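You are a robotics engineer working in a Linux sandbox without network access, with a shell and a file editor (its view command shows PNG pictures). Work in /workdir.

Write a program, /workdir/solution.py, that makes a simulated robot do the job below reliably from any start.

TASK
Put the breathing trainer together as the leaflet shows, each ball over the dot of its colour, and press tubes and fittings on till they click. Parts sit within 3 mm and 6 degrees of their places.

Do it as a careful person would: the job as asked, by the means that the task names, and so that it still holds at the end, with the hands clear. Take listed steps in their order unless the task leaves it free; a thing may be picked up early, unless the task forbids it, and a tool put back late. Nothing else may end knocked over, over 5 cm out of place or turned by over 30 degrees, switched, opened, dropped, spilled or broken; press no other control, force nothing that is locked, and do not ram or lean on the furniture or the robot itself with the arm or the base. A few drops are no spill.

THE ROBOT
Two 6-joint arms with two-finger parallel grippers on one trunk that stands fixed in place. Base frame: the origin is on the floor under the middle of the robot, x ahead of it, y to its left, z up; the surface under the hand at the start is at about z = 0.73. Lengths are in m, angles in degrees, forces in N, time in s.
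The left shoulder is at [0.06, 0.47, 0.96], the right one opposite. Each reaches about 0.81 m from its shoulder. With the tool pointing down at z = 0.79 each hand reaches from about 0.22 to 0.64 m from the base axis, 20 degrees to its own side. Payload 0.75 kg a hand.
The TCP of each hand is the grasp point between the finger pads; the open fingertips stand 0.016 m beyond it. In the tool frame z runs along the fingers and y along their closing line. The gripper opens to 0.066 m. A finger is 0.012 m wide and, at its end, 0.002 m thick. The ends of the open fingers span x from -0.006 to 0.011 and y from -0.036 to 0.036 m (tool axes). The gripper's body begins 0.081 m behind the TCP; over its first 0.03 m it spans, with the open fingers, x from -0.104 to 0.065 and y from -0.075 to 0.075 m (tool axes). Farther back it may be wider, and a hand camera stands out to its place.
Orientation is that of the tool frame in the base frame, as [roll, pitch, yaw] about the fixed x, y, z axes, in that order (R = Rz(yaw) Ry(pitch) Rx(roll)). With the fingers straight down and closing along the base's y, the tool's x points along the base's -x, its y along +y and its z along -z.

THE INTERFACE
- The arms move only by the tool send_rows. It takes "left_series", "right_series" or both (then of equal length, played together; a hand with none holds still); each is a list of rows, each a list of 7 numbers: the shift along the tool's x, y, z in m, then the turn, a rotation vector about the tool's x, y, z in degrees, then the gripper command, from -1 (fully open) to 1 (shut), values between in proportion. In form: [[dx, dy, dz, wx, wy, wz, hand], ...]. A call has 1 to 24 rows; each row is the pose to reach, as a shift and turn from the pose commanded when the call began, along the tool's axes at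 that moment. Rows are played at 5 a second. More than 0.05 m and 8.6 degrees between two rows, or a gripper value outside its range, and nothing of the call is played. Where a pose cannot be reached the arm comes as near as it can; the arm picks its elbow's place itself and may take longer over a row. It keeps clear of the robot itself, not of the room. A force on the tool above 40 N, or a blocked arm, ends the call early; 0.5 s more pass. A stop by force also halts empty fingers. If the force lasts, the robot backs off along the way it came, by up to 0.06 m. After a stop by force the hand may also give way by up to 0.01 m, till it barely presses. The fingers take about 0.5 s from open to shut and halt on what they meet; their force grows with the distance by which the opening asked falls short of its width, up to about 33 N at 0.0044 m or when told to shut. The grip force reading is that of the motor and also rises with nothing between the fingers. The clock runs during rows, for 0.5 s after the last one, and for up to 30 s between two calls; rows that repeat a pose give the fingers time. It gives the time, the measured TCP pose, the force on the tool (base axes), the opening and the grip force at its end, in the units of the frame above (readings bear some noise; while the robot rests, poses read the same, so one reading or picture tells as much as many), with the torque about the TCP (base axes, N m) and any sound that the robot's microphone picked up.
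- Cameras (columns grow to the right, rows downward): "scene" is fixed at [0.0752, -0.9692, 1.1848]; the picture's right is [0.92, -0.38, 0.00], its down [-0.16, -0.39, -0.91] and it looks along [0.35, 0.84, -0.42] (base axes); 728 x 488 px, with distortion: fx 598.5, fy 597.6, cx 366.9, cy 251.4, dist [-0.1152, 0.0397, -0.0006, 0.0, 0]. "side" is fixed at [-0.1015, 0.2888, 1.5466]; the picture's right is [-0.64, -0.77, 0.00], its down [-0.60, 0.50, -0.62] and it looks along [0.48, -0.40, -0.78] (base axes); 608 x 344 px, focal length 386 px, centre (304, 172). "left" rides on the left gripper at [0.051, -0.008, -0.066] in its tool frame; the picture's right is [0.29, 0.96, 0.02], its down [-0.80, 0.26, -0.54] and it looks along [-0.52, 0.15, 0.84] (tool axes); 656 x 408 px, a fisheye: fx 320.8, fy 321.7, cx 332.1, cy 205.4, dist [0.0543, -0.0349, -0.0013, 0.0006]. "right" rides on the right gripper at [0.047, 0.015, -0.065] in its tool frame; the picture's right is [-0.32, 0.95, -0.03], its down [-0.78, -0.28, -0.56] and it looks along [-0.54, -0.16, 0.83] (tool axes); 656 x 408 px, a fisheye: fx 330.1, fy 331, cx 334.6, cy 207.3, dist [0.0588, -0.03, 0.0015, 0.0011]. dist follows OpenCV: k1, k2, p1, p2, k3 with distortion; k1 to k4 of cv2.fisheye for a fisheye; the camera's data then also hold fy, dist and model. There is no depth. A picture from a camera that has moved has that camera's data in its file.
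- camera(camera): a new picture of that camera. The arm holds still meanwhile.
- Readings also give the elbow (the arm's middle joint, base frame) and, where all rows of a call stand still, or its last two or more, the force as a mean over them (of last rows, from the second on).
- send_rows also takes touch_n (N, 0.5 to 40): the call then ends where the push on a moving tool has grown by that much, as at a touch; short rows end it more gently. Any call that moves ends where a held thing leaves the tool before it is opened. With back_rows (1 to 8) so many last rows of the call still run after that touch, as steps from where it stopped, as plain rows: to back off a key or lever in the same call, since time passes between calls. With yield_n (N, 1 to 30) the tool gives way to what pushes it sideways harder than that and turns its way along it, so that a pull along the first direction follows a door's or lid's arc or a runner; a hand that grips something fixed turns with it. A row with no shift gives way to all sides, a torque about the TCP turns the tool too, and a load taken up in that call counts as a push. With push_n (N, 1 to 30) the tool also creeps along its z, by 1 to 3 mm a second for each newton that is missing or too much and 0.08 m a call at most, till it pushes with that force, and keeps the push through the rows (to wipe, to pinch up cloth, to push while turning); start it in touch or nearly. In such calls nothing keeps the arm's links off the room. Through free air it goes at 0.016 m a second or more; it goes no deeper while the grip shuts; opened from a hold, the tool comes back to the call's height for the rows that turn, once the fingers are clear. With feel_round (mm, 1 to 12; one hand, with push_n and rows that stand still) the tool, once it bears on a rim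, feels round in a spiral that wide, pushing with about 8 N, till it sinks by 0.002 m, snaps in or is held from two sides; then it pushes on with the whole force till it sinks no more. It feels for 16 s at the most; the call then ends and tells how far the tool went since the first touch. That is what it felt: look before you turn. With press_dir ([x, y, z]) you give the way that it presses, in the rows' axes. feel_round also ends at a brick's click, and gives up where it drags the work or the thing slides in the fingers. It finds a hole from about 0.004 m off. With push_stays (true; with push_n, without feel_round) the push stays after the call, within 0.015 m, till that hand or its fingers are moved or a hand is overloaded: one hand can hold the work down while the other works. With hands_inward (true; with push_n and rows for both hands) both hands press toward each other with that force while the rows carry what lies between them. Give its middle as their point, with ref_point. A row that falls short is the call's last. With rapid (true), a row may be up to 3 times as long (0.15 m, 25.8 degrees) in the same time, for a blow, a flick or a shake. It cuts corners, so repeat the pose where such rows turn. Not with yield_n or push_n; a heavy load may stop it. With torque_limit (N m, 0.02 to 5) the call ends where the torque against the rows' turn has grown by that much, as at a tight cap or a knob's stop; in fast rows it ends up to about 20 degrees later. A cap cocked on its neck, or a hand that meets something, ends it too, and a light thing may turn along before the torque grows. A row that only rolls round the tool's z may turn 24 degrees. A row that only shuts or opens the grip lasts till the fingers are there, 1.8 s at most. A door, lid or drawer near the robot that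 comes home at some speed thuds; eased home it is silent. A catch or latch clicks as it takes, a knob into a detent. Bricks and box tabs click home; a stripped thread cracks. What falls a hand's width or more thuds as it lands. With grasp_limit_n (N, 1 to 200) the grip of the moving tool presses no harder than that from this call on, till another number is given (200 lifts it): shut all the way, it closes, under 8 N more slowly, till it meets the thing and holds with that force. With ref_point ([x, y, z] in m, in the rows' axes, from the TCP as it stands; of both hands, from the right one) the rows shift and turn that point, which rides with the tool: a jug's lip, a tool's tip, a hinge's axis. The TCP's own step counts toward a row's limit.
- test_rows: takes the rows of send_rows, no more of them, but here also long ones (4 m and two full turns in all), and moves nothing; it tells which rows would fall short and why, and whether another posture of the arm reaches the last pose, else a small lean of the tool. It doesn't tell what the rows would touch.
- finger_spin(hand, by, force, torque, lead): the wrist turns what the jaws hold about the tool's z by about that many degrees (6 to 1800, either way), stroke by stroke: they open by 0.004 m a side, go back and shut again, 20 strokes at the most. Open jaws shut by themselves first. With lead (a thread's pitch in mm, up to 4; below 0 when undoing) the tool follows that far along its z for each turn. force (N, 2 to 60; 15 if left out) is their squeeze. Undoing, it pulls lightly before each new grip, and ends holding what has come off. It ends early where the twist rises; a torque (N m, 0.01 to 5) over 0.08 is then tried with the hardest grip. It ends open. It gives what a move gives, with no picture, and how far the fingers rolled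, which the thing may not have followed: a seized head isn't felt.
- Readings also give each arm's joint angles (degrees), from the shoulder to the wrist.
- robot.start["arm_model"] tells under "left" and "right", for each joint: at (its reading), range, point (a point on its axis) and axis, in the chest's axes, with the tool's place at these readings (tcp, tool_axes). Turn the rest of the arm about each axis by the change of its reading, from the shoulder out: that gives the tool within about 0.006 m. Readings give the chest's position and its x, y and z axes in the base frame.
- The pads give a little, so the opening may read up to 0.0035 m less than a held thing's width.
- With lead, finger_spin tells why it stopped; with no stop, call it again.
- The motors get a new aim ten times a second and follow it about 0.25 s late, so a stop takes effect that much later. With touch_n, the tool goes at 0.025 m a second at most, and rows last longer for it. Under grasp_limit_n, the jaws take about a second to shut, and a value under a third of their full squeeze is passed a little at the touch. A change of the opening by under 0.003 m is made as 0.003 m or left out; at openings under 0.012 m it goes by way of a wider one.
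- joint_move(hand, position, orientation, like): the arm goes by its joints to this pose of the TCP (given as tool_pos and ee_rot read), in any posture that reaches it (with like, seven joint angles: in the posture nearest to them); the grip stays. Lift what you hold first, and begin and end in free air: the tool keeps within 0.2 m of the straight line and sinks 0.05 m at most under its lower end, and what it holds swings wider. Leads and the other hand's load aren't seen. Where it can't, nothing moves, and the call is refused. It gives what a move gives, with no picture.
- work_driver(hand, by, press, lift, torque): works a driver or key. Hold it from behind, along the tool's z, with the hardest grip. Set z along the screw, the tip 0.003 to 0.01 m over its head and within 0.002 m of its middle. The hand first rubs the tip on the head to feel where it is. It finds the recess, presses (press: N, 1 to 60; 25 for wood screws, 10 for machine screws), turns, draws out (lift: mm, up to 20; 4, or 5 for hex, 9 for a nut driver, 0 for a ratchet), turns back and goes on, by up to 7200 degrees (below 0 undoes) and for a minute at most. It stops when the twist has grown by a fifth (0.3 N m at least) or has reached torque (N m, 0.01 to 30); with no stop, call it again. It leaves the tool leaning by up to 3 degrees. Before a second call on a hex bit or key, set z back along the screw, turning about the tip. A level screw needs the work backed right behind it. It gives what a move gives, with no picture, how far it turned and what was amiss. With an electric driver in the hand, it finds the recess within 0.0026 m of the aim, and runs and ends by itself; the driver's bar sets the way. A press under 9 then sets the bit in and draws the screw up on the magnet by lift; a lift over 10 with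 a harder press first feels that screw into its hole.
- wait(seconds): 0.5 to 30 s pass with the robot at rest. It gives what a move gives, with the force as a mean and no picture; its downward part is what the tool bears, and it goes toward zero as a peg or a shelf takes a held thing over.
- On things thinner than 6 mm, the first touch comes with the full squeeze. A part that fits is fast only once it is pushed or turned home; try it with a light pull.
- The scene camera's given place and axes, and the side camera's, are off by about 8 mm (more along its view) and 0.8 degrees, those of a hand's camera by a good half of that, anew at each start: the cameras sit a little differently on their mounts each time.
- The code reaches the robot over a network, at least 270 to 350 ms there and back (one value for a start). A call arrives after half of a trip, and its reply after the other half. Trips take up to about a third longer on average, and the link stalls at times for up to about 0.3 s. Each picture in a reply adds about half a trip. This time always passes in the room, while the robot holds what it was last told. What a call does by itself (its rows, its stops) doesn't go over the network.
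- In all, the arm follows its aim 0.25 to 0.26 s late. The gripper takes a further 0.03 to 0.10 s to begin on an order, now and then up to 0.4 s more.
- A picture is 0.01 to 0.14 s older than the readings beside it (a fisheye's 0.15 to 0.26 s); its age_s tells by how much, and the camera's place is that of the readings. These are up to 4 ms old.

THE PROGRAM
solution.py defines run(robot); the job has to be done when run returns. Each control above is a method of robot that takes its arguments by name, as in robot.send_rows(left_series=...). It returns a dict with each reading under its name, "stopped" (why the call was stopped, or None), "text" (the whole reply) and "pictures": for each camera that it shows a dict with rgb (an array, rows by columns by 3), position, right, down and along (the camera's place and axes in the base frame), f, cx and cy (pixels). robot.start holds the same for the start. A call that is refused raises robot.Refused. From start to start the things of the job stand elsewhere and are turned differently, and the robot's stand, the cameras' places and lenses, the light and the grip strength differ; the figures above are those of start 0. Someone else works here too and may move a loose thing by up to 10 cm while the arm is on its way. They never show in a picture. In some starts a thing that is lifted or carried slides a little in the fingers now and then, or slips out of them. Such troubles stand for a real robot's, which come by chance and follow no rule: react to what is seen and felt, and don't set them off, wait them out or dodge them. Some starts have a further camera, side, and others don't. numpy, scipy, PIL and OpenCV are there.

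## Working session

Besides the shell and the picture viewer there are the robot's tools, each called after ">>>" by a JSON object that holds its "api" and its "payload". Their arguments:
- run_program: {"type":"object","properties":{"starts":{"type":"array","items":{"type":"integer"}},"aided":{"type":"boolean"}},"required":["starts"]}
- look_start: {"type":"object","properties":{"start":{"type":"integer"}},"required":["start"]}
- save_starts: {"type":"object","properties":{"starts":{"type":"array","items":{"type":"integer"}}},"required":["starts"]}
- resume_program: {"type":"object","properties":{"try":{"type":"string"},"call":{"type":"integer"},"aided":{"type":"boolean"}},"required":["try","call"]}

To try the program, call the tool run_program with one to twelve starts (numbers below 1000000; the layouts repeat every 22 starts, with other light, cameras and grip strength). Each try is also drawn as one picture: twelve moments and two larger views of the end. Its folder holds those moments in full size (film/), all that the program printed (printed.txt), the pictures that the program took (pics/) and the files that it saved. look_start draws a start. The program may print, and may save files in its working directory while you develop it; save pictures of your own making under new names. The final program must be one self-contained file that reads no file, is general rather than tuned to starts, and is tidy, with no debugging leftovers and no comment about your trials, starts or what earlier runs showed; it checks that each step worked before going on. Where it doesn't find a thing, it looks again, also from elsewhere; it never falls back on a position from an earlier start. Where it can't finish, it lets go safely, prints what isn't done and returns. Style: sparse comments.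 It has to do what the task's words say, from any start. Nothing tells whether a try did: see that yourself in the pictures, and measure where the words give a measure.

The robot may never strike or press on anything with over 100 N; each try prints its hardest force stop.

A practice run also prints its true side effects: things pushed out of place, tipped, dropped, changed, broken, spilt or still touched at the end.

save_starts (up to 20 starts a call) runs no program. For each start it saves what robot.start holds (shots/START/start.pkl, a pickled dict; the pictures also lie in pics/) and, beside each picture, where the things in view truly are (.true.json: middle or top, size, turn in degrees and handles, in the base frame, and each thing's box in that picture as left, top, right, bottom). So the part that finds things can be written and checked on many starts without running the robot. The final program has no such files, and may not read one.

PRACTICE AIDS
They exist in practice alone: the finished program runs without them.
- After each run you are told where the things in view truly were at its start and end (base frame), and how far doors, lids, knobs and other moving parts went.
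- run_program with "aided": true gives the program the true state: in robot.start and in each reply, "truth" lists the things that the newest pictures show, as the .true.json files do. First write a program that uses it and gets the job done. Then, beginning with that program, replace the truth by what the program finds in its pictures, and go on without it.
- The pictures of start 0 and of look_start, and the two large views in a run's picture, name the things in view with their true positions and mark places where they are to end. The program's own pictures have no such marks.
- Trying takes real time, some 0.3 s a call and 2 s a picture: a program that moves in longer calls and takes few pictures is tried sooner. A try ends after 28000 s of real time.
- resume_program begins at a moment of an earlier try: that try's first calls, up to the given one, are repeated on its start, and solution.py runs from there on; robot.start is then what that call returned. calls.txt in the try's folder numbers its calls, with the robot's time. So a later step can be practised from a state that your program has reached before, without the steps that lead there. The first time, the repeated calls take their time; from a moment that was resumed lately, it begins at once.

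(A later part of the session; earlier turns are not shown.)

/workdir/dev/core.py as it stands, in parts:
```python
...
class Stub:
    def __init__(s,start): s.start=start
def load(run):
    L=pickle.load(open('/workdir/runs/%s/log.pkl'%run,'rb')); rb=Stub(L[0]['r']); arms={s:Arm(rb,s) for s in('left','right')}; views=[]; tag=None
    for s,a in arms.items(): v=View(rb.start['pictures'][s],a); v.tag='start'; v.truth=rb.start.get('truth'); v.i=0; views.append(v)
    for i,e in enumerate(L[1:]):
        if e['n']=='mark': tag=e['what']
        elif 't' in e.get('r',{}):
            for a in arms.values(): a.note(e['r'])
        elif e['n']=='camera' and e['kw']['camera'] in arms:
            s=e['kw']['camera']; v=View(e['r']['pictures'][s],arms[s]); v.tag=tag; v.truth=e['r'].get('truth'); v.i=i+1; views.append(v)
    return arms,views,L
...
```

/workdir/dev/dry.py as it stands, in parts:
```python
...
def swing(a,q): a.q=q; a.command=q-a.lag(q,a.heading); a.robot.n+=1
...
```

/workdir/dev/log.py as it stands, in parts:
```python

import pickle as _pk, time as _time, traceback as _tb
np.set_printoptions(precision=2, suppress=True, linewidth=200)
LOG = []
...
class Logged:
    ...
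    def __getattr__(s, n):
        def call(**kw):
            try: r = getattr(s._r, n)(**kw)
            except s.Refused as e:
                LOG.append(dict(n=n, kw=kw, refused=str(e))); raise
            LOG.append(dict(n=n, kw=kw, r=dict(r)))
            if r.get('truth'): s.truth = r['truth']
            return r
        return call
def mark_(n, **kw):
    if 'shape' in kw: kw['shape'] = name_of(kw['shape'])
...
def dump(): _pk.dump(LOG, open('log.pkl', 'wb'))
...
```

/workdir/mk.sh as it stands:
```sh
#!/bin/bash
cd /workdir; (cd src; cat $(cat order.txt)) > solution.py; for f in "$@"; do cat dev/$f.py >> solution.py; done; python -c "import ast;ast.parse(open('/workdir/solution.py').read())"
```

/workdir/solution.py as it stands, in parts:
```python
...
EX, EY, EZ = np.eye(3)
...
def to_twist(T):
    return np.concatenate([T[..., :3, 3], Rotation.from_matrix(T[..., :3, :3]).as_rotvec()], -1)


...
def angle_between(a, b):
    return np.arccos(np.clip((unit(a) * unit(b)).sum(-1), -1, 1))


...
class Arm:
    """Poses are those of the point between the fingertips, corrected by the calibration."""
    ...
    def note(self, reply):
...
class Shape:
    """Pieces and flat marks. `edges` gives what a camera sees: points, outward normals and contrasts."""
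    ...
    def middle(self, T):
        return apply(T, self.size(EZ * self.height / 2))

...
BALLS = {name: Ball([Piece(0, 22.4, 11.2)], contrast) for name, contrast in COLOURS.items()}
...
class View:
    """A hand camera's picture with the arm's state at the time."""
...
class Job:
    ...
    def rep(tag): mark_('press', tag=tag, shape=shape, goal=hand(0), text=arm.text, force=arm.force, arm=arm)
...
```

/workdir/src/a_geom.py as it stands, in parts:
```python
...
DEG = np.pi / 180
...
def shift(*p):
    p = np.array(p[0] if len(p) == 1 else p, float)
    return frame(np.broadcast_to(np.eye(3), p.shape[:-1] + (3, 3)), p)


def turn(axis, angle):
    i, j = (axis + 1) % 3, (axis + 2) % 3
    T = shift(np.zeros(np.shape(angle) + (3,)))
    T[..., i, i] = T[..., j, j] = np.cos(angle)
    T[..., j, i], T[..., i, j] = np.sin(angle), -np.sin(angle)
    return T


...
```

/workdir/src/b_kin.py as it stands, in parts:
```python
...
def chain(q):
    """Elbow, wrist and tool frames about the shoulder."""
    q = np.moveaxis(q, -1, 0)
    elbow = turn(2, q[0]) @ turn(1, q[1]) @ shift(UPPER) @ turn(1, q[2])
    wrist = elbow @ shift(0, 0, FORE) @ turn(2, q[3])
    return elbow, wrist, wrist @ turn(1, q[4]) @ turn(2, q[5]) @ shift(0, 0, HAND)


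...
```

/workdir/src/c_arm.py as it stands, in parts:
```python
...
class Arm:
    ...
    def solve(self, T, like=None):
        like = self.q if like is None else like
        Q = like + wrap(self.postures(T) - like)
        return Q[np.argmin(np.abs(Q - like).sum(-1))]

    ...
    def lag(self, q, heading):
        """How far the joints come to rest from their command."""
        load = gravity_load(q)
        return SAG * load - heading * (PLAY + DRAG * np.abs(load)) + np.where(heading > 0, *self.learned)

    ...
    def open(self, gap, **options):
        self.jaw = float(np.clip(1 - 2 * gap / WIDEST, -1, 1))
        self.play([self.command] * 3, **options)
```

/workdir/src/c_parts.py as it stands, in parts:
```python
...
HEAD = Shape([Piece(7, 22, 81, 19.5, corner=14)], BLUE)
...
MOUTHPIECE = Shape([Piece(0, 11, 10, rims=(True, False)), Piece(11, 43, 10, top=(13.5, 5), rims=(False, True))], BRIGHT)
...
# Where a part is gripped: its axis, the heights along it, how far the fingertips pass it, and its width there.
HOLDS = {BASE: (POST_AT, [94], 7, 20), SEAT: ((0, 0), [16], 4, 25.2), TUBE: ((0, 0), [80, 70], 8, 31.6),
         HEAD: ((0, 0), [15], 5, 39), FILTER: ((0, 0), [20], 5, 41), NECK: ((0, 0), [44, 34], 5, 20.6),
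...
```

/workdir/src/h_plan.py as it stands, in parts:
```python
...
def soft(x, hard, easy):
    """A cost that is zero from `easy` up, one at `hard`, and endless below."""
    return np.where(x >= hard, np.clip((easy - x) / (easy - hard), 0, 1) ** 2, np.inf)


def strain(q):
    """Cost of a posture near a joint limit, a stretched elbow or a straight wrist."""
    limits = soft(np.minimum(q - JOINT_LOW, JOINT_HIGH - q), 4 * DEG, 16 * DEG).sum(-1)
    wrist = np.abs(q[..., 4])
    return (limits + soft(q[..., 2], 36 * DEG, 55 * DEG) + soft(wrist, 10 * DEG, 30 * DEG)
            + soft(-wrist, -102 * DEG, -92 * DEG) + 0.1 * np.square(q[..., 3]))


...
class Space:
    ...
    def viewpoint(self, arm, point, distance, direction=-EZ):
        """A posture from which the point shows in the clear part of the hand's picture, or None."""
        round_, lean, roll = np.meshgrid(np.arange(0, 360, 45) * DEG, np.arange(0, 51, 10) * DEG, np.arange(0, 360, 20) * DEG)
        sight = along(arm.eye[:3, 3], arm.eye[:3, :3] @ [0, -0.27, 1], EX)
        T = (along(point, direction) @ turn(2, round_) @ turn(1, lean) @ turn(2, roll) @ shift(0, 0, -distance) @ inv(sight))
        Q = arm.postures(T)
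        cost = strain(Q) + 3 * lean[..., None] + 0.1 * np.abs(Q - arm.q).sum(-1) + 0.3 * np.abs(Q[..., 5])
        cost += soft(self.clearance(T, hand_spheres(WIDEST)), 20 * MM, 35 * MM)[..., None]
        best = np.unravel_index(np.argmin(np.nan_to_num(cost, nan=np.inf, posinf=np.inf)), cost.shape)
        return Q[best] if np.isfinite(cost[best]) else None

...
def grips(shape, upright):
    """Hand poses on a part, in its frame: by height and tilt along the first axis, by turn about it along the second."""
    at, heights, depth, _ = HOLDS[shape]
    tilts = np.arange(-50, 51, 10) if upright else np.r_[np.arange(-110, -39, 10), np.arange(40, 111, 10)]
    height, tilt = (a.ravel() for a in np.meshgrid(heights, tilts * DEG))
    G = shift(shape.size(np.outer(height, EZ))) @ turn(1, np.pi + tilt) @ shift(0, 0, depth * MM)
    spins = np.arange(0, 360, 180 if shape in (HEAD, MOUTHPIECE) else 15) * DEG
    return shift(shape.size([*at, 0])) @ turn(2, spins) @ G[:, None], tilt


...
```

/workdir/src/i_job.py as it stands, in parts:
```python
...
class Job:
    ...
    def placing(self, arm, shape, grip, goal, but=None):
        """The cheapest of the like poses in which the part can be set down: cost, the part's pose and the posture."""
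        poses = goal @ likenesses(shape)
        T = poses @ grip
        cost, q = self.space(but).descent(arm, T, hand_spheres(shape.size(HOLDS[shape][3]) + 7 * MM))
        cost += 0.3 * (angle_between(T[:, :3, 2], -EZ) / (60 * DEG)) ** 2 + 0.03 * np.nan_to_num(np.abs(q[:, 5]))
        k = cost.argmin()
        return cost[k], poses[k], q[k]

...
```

```bash
cd /workdir && python - <<'E'
p='src/h_plan.py'; s=open(p).read()
s=s.replace("+ 0.1 * np.square(q[..., 3]))","+ 0.2 * soft(-np.abs(q[..., 3]), -np.pi, -0.5) * 5)".replace("0.2 * ","").replace(" * 5",""))
s=s.replace("cost = strain(Q) + 3 * lean[..., None] + 0.1 * np.abs(Q - arm.q).sum(-1) + 0.3 * np.abs(Q[..., 5])","cost = strain(Q) + 3 * lean[..., None] + np.nan_to_num(0.1 * np.abs(Q - arm.q).sum(-1) + 0.3 * np.abs(Q[..., 5]))")
s=s.replace("np.argmin(np.nan_to_num(cost, nan=np.inf, posinf=np.inf))","cost.argmin()")
open(p,'w').write(s)
p='src/c_parts.py'; s=open(p).read()
s=s.replace("SEAT: ((0, 0), [16], 4, 25.2)","SEAT: ((0, 0), [17.5], 3.5, 25.2)")
open(p,'w').write(s)
E
grep -n "np.pi, -0.5" src/h_plan.py; cd dev; OMP_NUM_THREADS=1 timeout 550 python dry.py 0 2>&1 | tail -30
```

```text
24:            + soft(-wrist, -102 * DEG, -92 * DEG) + soft(-np.abs(q[..., 3]), -np.pi, -0.5))
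 0 v9 base 18.7>3.0 (0.33 -0.16 20) S2.0/30 S1.7/30 S1.8/30 T1.4/50 T1.9/60 T2.3/40 r1.3/10 y2.1/30 g1.3/0 H0.0/0 F0.1/10 N6.0/99 MONONE  n44 t6
 1 v9 base 0.8>0.1 (0.36 -0.02 10) S0.7/10 S0.5/0 S0.6/10 T1.2/60 T1.3/60 T2.8/40 r0.5/0 y0.7/0 g0.9/10 H0.1/10 F0.1/10 N1.8/60 MONONE  n45 t7
 2 v9 base 3.4>0.1 (0.35 0.02 0) S0.7/10 S0.4/0 SENONE T1.2/70 T1.2/60 T1.9/50 r0.4/0 y1.5/0 g0.6/10 H0.5/20 F0.1/10 N1.4/70 MONONE  n47 t6
 3 v9 base 10.4>1.8 (0.42 -0.07 20) S1.4/20 S1.1/20 S1.5/30 T0.6/30 T1.8/60 T1.9/70 r1.4/20 y1.0/0 g1.7/30 H0.1/10 F0.1/10 N1.6/40 MONONE  n47 t5
 4 v9 base 2.0>0.1 (0.39 -0.01 20) S0.6/10 S0.5/0 S0.6/10 T1.3/70 T1.5/70 T1.7/50 r0.6/10 y0.6/10 g0.6/0 H0.2/10 F0.1/10 N1.1/70 MONONE  n48 t6
 5 v9 base 1.9>0.5 (0.36 -0.07 20) S1.0/20 S0.8/10 S0.9/20 T1.2/60 T1.2/60 T1.4/60 r0.7/0 y0.7/10 g0.9/10 H0.1/0 F0.1/10 N1.1/60 MONONE  n43 t6
 6 v9 base 10.5>0.3 (0.37 -0.05 20) S0.9/10 S0.7/10 S0.8/10 T1.3/60 T1.3/60 T1.4/50 r0.7/0 y0.7/0 g0.8/0 H0.8/10 F0.1/10 N1.5/70 MONONE  n46 t7
 7 v9 base 14.1>0.4 (0.34 -0.07 40) S0.8/10 S0.9/20 S1.4/20 T0.8/30 T1.2/60 T1.7/50 r0.6/0 y1.3/30 g0.5/0 H0.0/0 F0.1/10 N1.5/70 MONONE  n47 t5
 8 v9 base 9.1>0.2 (0.33 -0.07 20) S0.8/10 S0.6/10 S0.7/10 T0.3/10 T1.2/60 T1.3/70 r0.7/0 y1.0/10 g1.2/20 H0.0/0 F0.1/10 N1.6/60 MONONE  n44 t6
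 9 v9 base 0.3 (0.40 -0.03 35) S0.8/10 S0.6/10 S0.6/10 T1.5/40 T1.3/70 T1.7/60 r0.9/10 y0.9/10 g0.6/0 H0.1/10 F0.1/10 N1.3/60 MONONE  n44 t4
10 v9 base 13.4>1.5>0.1 (0.39 -0.01 20) S0.6/10 S0.5/0 S0.6/10 T1.1/60 T1.2/60 T1.2/60 r0.6/10 y0.6/10 g0.6/0 HENONE F0.1/10 N1.7/70 MONONE  n45 t8
11 v9 base 12.6>2.5 (0.41 -0.11 29) S1.6/30 S1.5/30 S1.5/30 T1.3/70 T1.4/60 T2.7/50 r2.5/90 y1.3/20 g1.8/30 H0.0/0 F0.1/10 N1.4/60 MONONE  n46 t5
12 v9 base 14.5>2.4 (0.32 -0.15 20) S1.6/30 S1.4/30 S1.8/30 T0.7/30 T1.5/60 T1.9/60 r1.6/30 y0.9/0 g1.1/0 H0.0/0 F0.1/10 N1.6/50 MONONE  n44 t6
13 v9 base 16.6>0.4 (0.35 -0.08 29) S1.0/20 S0.8/10 S0.8/10 T1.4/70 T1.7/70 TUNONE r0.8/0 y0.9/10 g0.8/0 H0.0/0 F0.1/10 N1.8/60 MONONE  n41 t6
14 v9 base 6.8>0.0 (0.35 0.00 0) S0.7/10 S0.4/0 S0.6/10 T1.2/60 T1.3/50 T1.7/70 r0.4/0 yeNONE g0.7/10 H0.2/10 F0.1/10 N1.2/60 MONONE  n39 t7
15 v9 base 1.8>0.0 (0.37 -0.01 10) S0.6/10 S0.4/0 S0.6/10 T1.3/70 T1.6/40 T2.5/50 r0.5/0 y0.7/10 g0.6/0 H0.1/10 F0.1/10 N1.1/70 MONONE  n48 t6
16 v9 base 11.4>0.3 (0.40 0.00 40) S0.6/10 S0.4/0 S0.4/0 T1.2/60 T1.2/60 T1.4/70 r0.7/0 y0.6/10 g0.6/10 H1.2/10 F0.1/10 N1.6/70 MONONE  n44 t6
17 v9 base 8.4>0.2 (0.40 0.00 10) S0.6/10 S0.6/10 S0.6/10 T1.2/60 T1.2/60 T1.7/70 r0.5/10 y0.6/10 g0.6/0 H0.3/20 F0.1/10 N1.5/70 MONONE  n50 t7
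18 v9 base 12.1>0.3 (0.38 -0.03 40) S0.6/10 S0.6/10 S0.6/0 T1.2/70 T1.5/70 T1.5/70 r0.7/10 y0.6/10 g0.6/10 H0.1/10 F0.1/10 N1.5/70 MONONE  n48 t6
19 v9 base 3.7>0.3 (0.36 -0.06 29) S0.9/10 S0.6/10 S0.6/10 T0.3/20 T0.3/20 TUNONE r1.1/10 y0.9/10 g0.7/0 H0.0/0 F0.1/10 N1.7/70 MONONE  n46 t6
20 v9 base 10.6>0.0 (0.35 0.00 10) S0.7/10 S0.4/0 S0.5/0 T1.1/60 T1.3/70 T1.6/60 r0.4/0 y0.5/0 g0.7/10 H0.1/10 F0.1/10 N1.4/60 MONONE  n44 t6
21 v9 base 4.3>0.3 (0.38 0.01 40) S0.7/10 S0.4/0 SENONE T1.3/50 T1.4/40 T1.5/60 r0.5/0 y0.4/0 g0.4/0 H0.2/10 F0.1/10 N3.3/99 MONONE  n43 t5
```

```bash
cd /workdir && python - <<'E'
p='src/h_plan.py'; s=open(p).read()
s=s.replace("spins = np.arange(0, 360, 180 if shape in (HEAD, MOUTHPIECE) else 15) * DEG\n    return shift(shape","spins = np.arange(0, 360, {HEAD: 180, MOUTHPIECE: 90}.get(shape, 15)) * DEG\n    return shift(shape")
open(p,'w').write(s)
E
cd dev; OMP_NUM_THREADS=1 timeout 550 python dry.py 1 2>&1 | sed 's/base.*) //; s/ r[0-9].* g[0-9./]* / /' | tail -30; cd ..; ./mk.sh x4 log
```

```text
 0 v9 S2.1/30 S1.8/30 S2.0/30 T1.3/50 T2.0/40 TUNONE H0.0/0 F0.1/10 NENONE M2.5/80  n41 t5
 1 v9 S0.7/10 S0.5/0 S0.6/10 T1.3/70 T1.4/40 T4.3/80 H0.1/10 F0.1/10 N1.2/60 M2.5/90  n46 t6
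 2 v9 S0.7/10 S0.4/0 SENONE T1.2/60 T1.2/60 T2.5/60 H0.5/20 F0.1/10 N1.5/80 M2.1/80  n48 t6
 3 v9 S1.4/20 S1.1/20 S2.0/20 T0.6/30 T1.9/70 T6.8/90 H0.1/10 F0.1/10 N1.2/60 M4.1/99  n51 t5
 4 v9 S0.6/10 S0.5/0 S0.6/10 T1.1/60 T4.4/90 T1.7/50 H0.2/10 F0.1/10 N1.1/70 M1.6/70  n47 t5
 5 v9 S1.0/20 S0.8/10 S0.9/20 T1.4/70 T1.4/70 T1.6/50 H0.1/0 F0.1/10 N2.8/60 M1.5/60  n49 t5
 6 v9 S0.9/10 S0.7/10 S0.8/10 T1.3/70 T1.5/40 T1.7/50 H0.0/0 F0.1/10 N1.5/70 M2.1/70  n47 t6
 7 v9 S0.9/20 S0.9/20 S1.6/20 T0.8/30 T2.2/60 TUNONE H0.0/0 F0.3/10 NENONE M2.8/80  n49 t4
 8 v9 S0.8/10 S0.6/10 S0.7/10 T0.3/10 T1.2/60 T1.5/70 H0.0/0 F0.1/10 N1.4/70 M3.3/99  n47 t6
 9 v9 S0.8/10 S0.6/10 S0.6/10 T1.2/60 T1.2/60 T1.4/70 H0.1/10 F0.1/10 N1.3/70 M2.4/70  n49 t5
10 v9 S0.6/10 S0.5/0 S0.6/10 T1.1/60 T1.2/60 T1.4/60 H0.2/10 F0.1/10 N1.5/60 M2.4/70  n48 t7
11 v9 S1.6/30 S1.5/30 S1.5/30 T1.4/70 TUNONE TUNONE H0.0/0 F0.1/10 N1.7/40 M2.2/80  n46 t5
12 v9 S1.6/30 S1.4/30 S1.5/30 T0.7/30 T1.4/60 T1.6/60 H0.0/0 F0.1/10 N1.4/70 MONONE  n42 t6
13 v9 S1.1/20 S1.0/20 S1.0/20 T1.3/60 T1.4/70 T2.7/60 H0.0/0 F0.1/10 N1.5/70 M2.7/90  n48 t5
14 v9 S0.7/10 S0.4/0 S0.6/10 T1.4/70 T1.5/40 T1.9/60 H0.2/10 F0.1/10 N1.6/50 M3.0/89  n45 t5
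15 v9 S0.6/10 S0.4/0 S0.6/10 T1.2/60 T1.2/60 T1.8/70 H0.1/10 F0.1/10 N2.0/80 M2.5/90  n47 t6
16 v9 S0.6/10 S0.4/0 S0.4/0 T1.2/60 T1.4/40 T4.7/80 H1.2/10 F0.1/10 N1.6/70 M2.2/70  n51 t5
17 v9 S0.6/10 S0.5/0 S0.6/10 T1.2/60 T1.3/60 T2.4/70 H0.3/20 F0.1/10 N1.8/50 M2.3/89  n46 t6
18 v9 S0.7/10 S0.6/10 S0.6/10 T1.2/60 T1.2/60 T5.2/90 H0.1/10 F0.1/10 N1.4/70 M3.7/89  n48 t5
19 v9 S1.0/20 S0.7/10 S0.7/10 T0.3/20 T0.3/20 T1.2/60 H0.0/0 F0.1/10 N4.8/99 M2.8/90  n46 t5
20 v9 S0.7/10 S0.4/0 S0.5/0 T1.4/70 T1.3/70 T1.7/60 H0.1/10 F0.1/10 N1.6/50 MONONE  n44 t5
21 v9 S0.6/10 S0.4/0 SENONE T1.1/60 T1.3/60 TUNONE H0.2/10 F0.1/10 N1.9/90 MONONE  n41 t5
```

>>> {"api": "run_program", "payload": {"starts": [129,118,124], "aided": true}}

```text
start 129: the program ran to its end; ended at 421 s after 257 calls; force stops 0; side effects: bt base is still touched; picture: runs/010_start129/film.png
truly, at the start (base frame, m): breathing trainer base middle [0.446, -0.083, 0.791], turned 11.0 degrees; ball seat middle [0.318, 0.256, 0.745], turned -56.0 degrees; red ball middle [0.308, 0.136, 0.746], turned 92.0 degrees; ball seat middle [0.414, 0.254, 0.745], turned 43.0 degrees; yellow ball middle [0.296, 0.029, 0.746], turned 72.0 degrees; ball seat middle [0.432, 0.05, 0.751], turned 148.0 degrees; green ball middle [0.471, 0.155, 0.752], turned -157.0 degrees; clear tube middle [0.555, 0.174, 0.788], turned 34.0 degrees; clear tube middle [0.545, 0.112, 0.788], turned -48.0 degrees; clear tube middle [0.661, 0.216, 0.751], turned -124.0 degrees; trainer head middle [0.482, -0.38, 0.752], turned 46.0 degrees; round filter middle [0.43, -0.268, 0.758], turned -30.0 degrees; ribbed neck middle [0.276, -0.217, 0.745], turned 20.0 degrees; flat mouthpiece middle [0.296, -0.441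, 0.743], turned -108.0 degrees; white tube board middle [0.46, 0.127, 0.741], turned -100.0 degrees; grey fittings board middle [0.436, -0.327, 0.741], turned -92.0 degrees
truly, at the end (base frame, m): breathing trainer base middle [0.403, 0.01, 0.892], turned -150.0 degrees; ball seat middle [0.318, 0.256, 0.745], turned -56.0 degrees; red ball middle [0.308, 0.136, 0.746], turned 92.0 degrees; ball seat middle [0.421, -0.013, 0.861], turned 175.0 degrees; yellow ball middle [0.296, 0.029, 0.746], turned 72.0 degrees; ball seat middle [0.432, 0.05, 0.751], turned 148.0 degrees; green ball middle [0.471, 0.155, 0.752], turned -157.0 degrees; clear tube middle [0.562, 0.25, 0.754], turned -14.0 degrees; clear tube middle [0.485, 0.088, 0.757], turned -68.0 degrees; clear tube middle [0.748, 0.2, 0.751], turned 142.0 degrees; trainer head middle [0.482, -0.38, 0.752], turned 46.0 degrees; round filter middle [0.43, -0.268, 0.758], turned -30.0 degrees; ribbed neck middle [0.276, -0.217, 0.745], turned 20.0 degrees; flat mouthpiece middle [0.296, -0.441, 0.743], turned -108.0 degrees; white tube board middle [0.46, 0.127, 0.741], turned -100.0 degrees; grey fittings board middle [0.436, -0.327, 0.741], turned -92.0 degrees
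['TUBE', 'red', 'green', 'SEAT', 'yellow', 'SEAT', 'TUBE', 'SEAT', 'TUBE', 'NECK', 'MOUTHPIECE', 'FILTER', 'HEAD'] 3
SEAT the part is no longer there
SEAT no plan
SEAT no plan
SEAT no plan
TUBE the part is no longer there
TUBE no plan
TUBE the base is no longer there
TUBE the base is no longer there

start 118: the program ran to its end; ended at 786 s after 433 calls; force stops 0; side effects: bt head is still touched; bt yellow is still touched; picture: runs/010_start118/film.png
truly, at the start (base frame, m): breathing trainer base middle [0.375, -0.128, 0.785], turned 131.0 degrees; ball seat middle [0.257, 0.166, 0.739], turned -123.0 degrees; red ball middle [0.423, 0.181, 0.746], turned 79.0 degrees; ball seat middle [0.351, 0.196, 0.745], turned -47.0 degrees; yellow ball middle [0.304, 0.007, 0.74], turned -149.0 degrees; ball seat middle [0.396, 0.037, 0.745], turned 88.0 degrees; green ball middle [0.407, 0.228, 0.74], turned 151.0 degrees; clear tube middle [0.521, 0.236, 0.746], turned 74.0 degrees; clear tube middle [0.431, 0.111, 0.751], turned 158.0 degrees; clear tube middle [0.476, 0.044, 0.782], turned 26.0 degrees; trainer head middle [0.406, -0.353, 0.746], turned 83.0 degrees; round filter middle [0.315, -0.268, 0.753], turned -124.0 degrees; ribbed neck middle [0.33, -0.355, 0.746], turned -111.0 degrees; flat mouthpiece middle [0.251, -0.404, 0.746], turned 84.0 degrees; white tube board middle [0.399, 0.117, 0.736], turned -97.0 degrees; grey fittings board middle [0.34, -0.35, 0.735], turned -97.0 degrees
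truly, at the end (base frame, m): breathing trainer base middle [0.339, -0.082, 0.785], turned 22.0 degrees; ball seat middle [0.349, -0.057, 0.757], turned 34.0 degrees; red ball middle [0.309, -0.074, 0.776], turned -4.0 degrees; ball seat middle [0.309, -0.074, 0.757], turned 109.0 degrees; yellow ball middle [0.086, 0.05, 0.151], turned -94.0 degrees; ball seat middle [0.389, -0.041, 0.757], turned 22.0 degrees; green ball middle [0.389, -0.041, 0.776], turned 142.0 degrees; clear tube middle [0.389, -0.041, 0.794], turned -143.0 degrees; clear tube middle [0.34, -0.2, 0.745], turned 62.0 degrees; clear tube middle [0.309, -0.073, 0.795], turned -55.0 degrees; trainer head middle [0.361, -0.086, 0.915], turned 5.0 degrees; round filter middle [0.315, -0.268, 0.753], turned -124.0 degrees; ribbed neck middle [0.33, -0.355, 0.746], turned -104.0 degrees; flat mouthpiece middle [0.251, -0.407, 0.746], turned 87.0 degrees; white tube board middle [0.399, 0.117, 0.736], turned -97.0 degrees; breathing trainer leaflet middle [0.626, -0.183, 0.862], turned -100.0 degrees
['yellow', 'SEAT', 'red', 'SEAT', 'TUBE', 'TUBE', 'green', 'SEAT', 'TUBE', 'HEAD', 'MOUTHPIECE', 'NECK', 'FILTER'] 3
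HEAD the base is no longer there
HEAD the base is no longer there

start 124: the program ran to its end; ended at 171 s after 108 calls; force stops 0; side effects: bt seat3 is still touched; picture: runs/010_start124/film.png
truly, at the start (base frame, m): breathing trainer base middle [0.448, -0.027, 0.779], turned -85.0 degrees; ball seat middle [0.408, 0.247, 0.739], turned -129.0 degrees; red ball middle [0.284, 0.218, 0.734], turned 121.0 degrees; ball seat middle [0.443, 0.23, 0.739], turned -54.0 degrees; yellow ball middle [0.3, -0.001, 0.734], turned 179.0 degrees; ball seat middle [0.455, 0.093, 0.733], turned -57.0 degrees; green ball middle [0.309, 0.293, 0.74], turned -53.0 degrees; clear tube middle [0.45, 0.304, 0.744], turned -139.0 degrees; clear tube middle [0.528, 0.245, 0.745], turned 80.0 degrees; clear tube middle [0.542, 0.136, 0.745], turned 161.0 degrees; trainer head middle [0.465, -0.239, 0.74], turned -42.0 degrees; round filter middle [0.339, -0.352, 0.747], turned -94.0 degrees; ribbed neck middle [0.318, -0.214, 0.739], turned -63.0 degrees; flat mouthpiece middle [0.283, -0.144, 0.731], turned 121.0 degrees; white tube board middle [0.431, 0.211, 0.729], turned -90.0 degrees; muslin cloth middle [0.565, 0.442, 0.745], its own corners [[0.586, 0.451, 0.723], [0.549, 0.332, 0.723], [0.634, 0.391, 0.723], [0.568, 0.568, 0.723]], 25% lying open
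truly, at the end (base frame, m): breathing trainer base middle [0.351, -0.013, 0.792], turned -4.0 degrees; ball seat middle [0.408, 0.247, 0.739], turned -129.0 degrees; red ball middle [0.284, 0.218, 0.734], turned 121.0 degrees; ball seat middle [0.443, 0.23, 0.739], turned -54.0 degrees; yellow ball middle [0.296, -0.005, 0.734], turned -164.0 degrees; ball seat middle [0.328, -0.019, 0.906], turned 91.0 degrees; green ball middle [0.309, 0.293, 0.74], turned -53.0 degrees; clear tube middle [0.45, 0.304, 0.744], turned -139.0 degrees; clear tube middle [0.528, 0.245, 0.745], turned 80.0 degrees; clear tube middle [0.542, 0.136, 0.745], turned 161.0 degrees; trainer head middle [0.465, -0.239, 0.74], turned -42.0 degrees; round filter middle [0.339, -0.352, 0.747], turned -94.0 degrees; ribbed neck middle [0.318, -0.214, 0.739], turned -63.0 degrees; flat mouthpiece middle [0.283, -0.144, 0.731], turned 121.0 degrees; white tube board middle [0.431, 0.211, 0.729], turned -90.0 degrees; grey fittings board middle [0.416, -0.266, 0.729], turned -85.0 degrees
['red', 'yellow', 'SEAT', 'green', 'TUBE', 'SEAT', 'TUBE', 'SEAT', 'TUBE', 'HEAD', 'NECK', 'FILTER', 'MOUTHPIECE'] 3
SEAT the base is no longer there
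SEAT the base is no longer there
```

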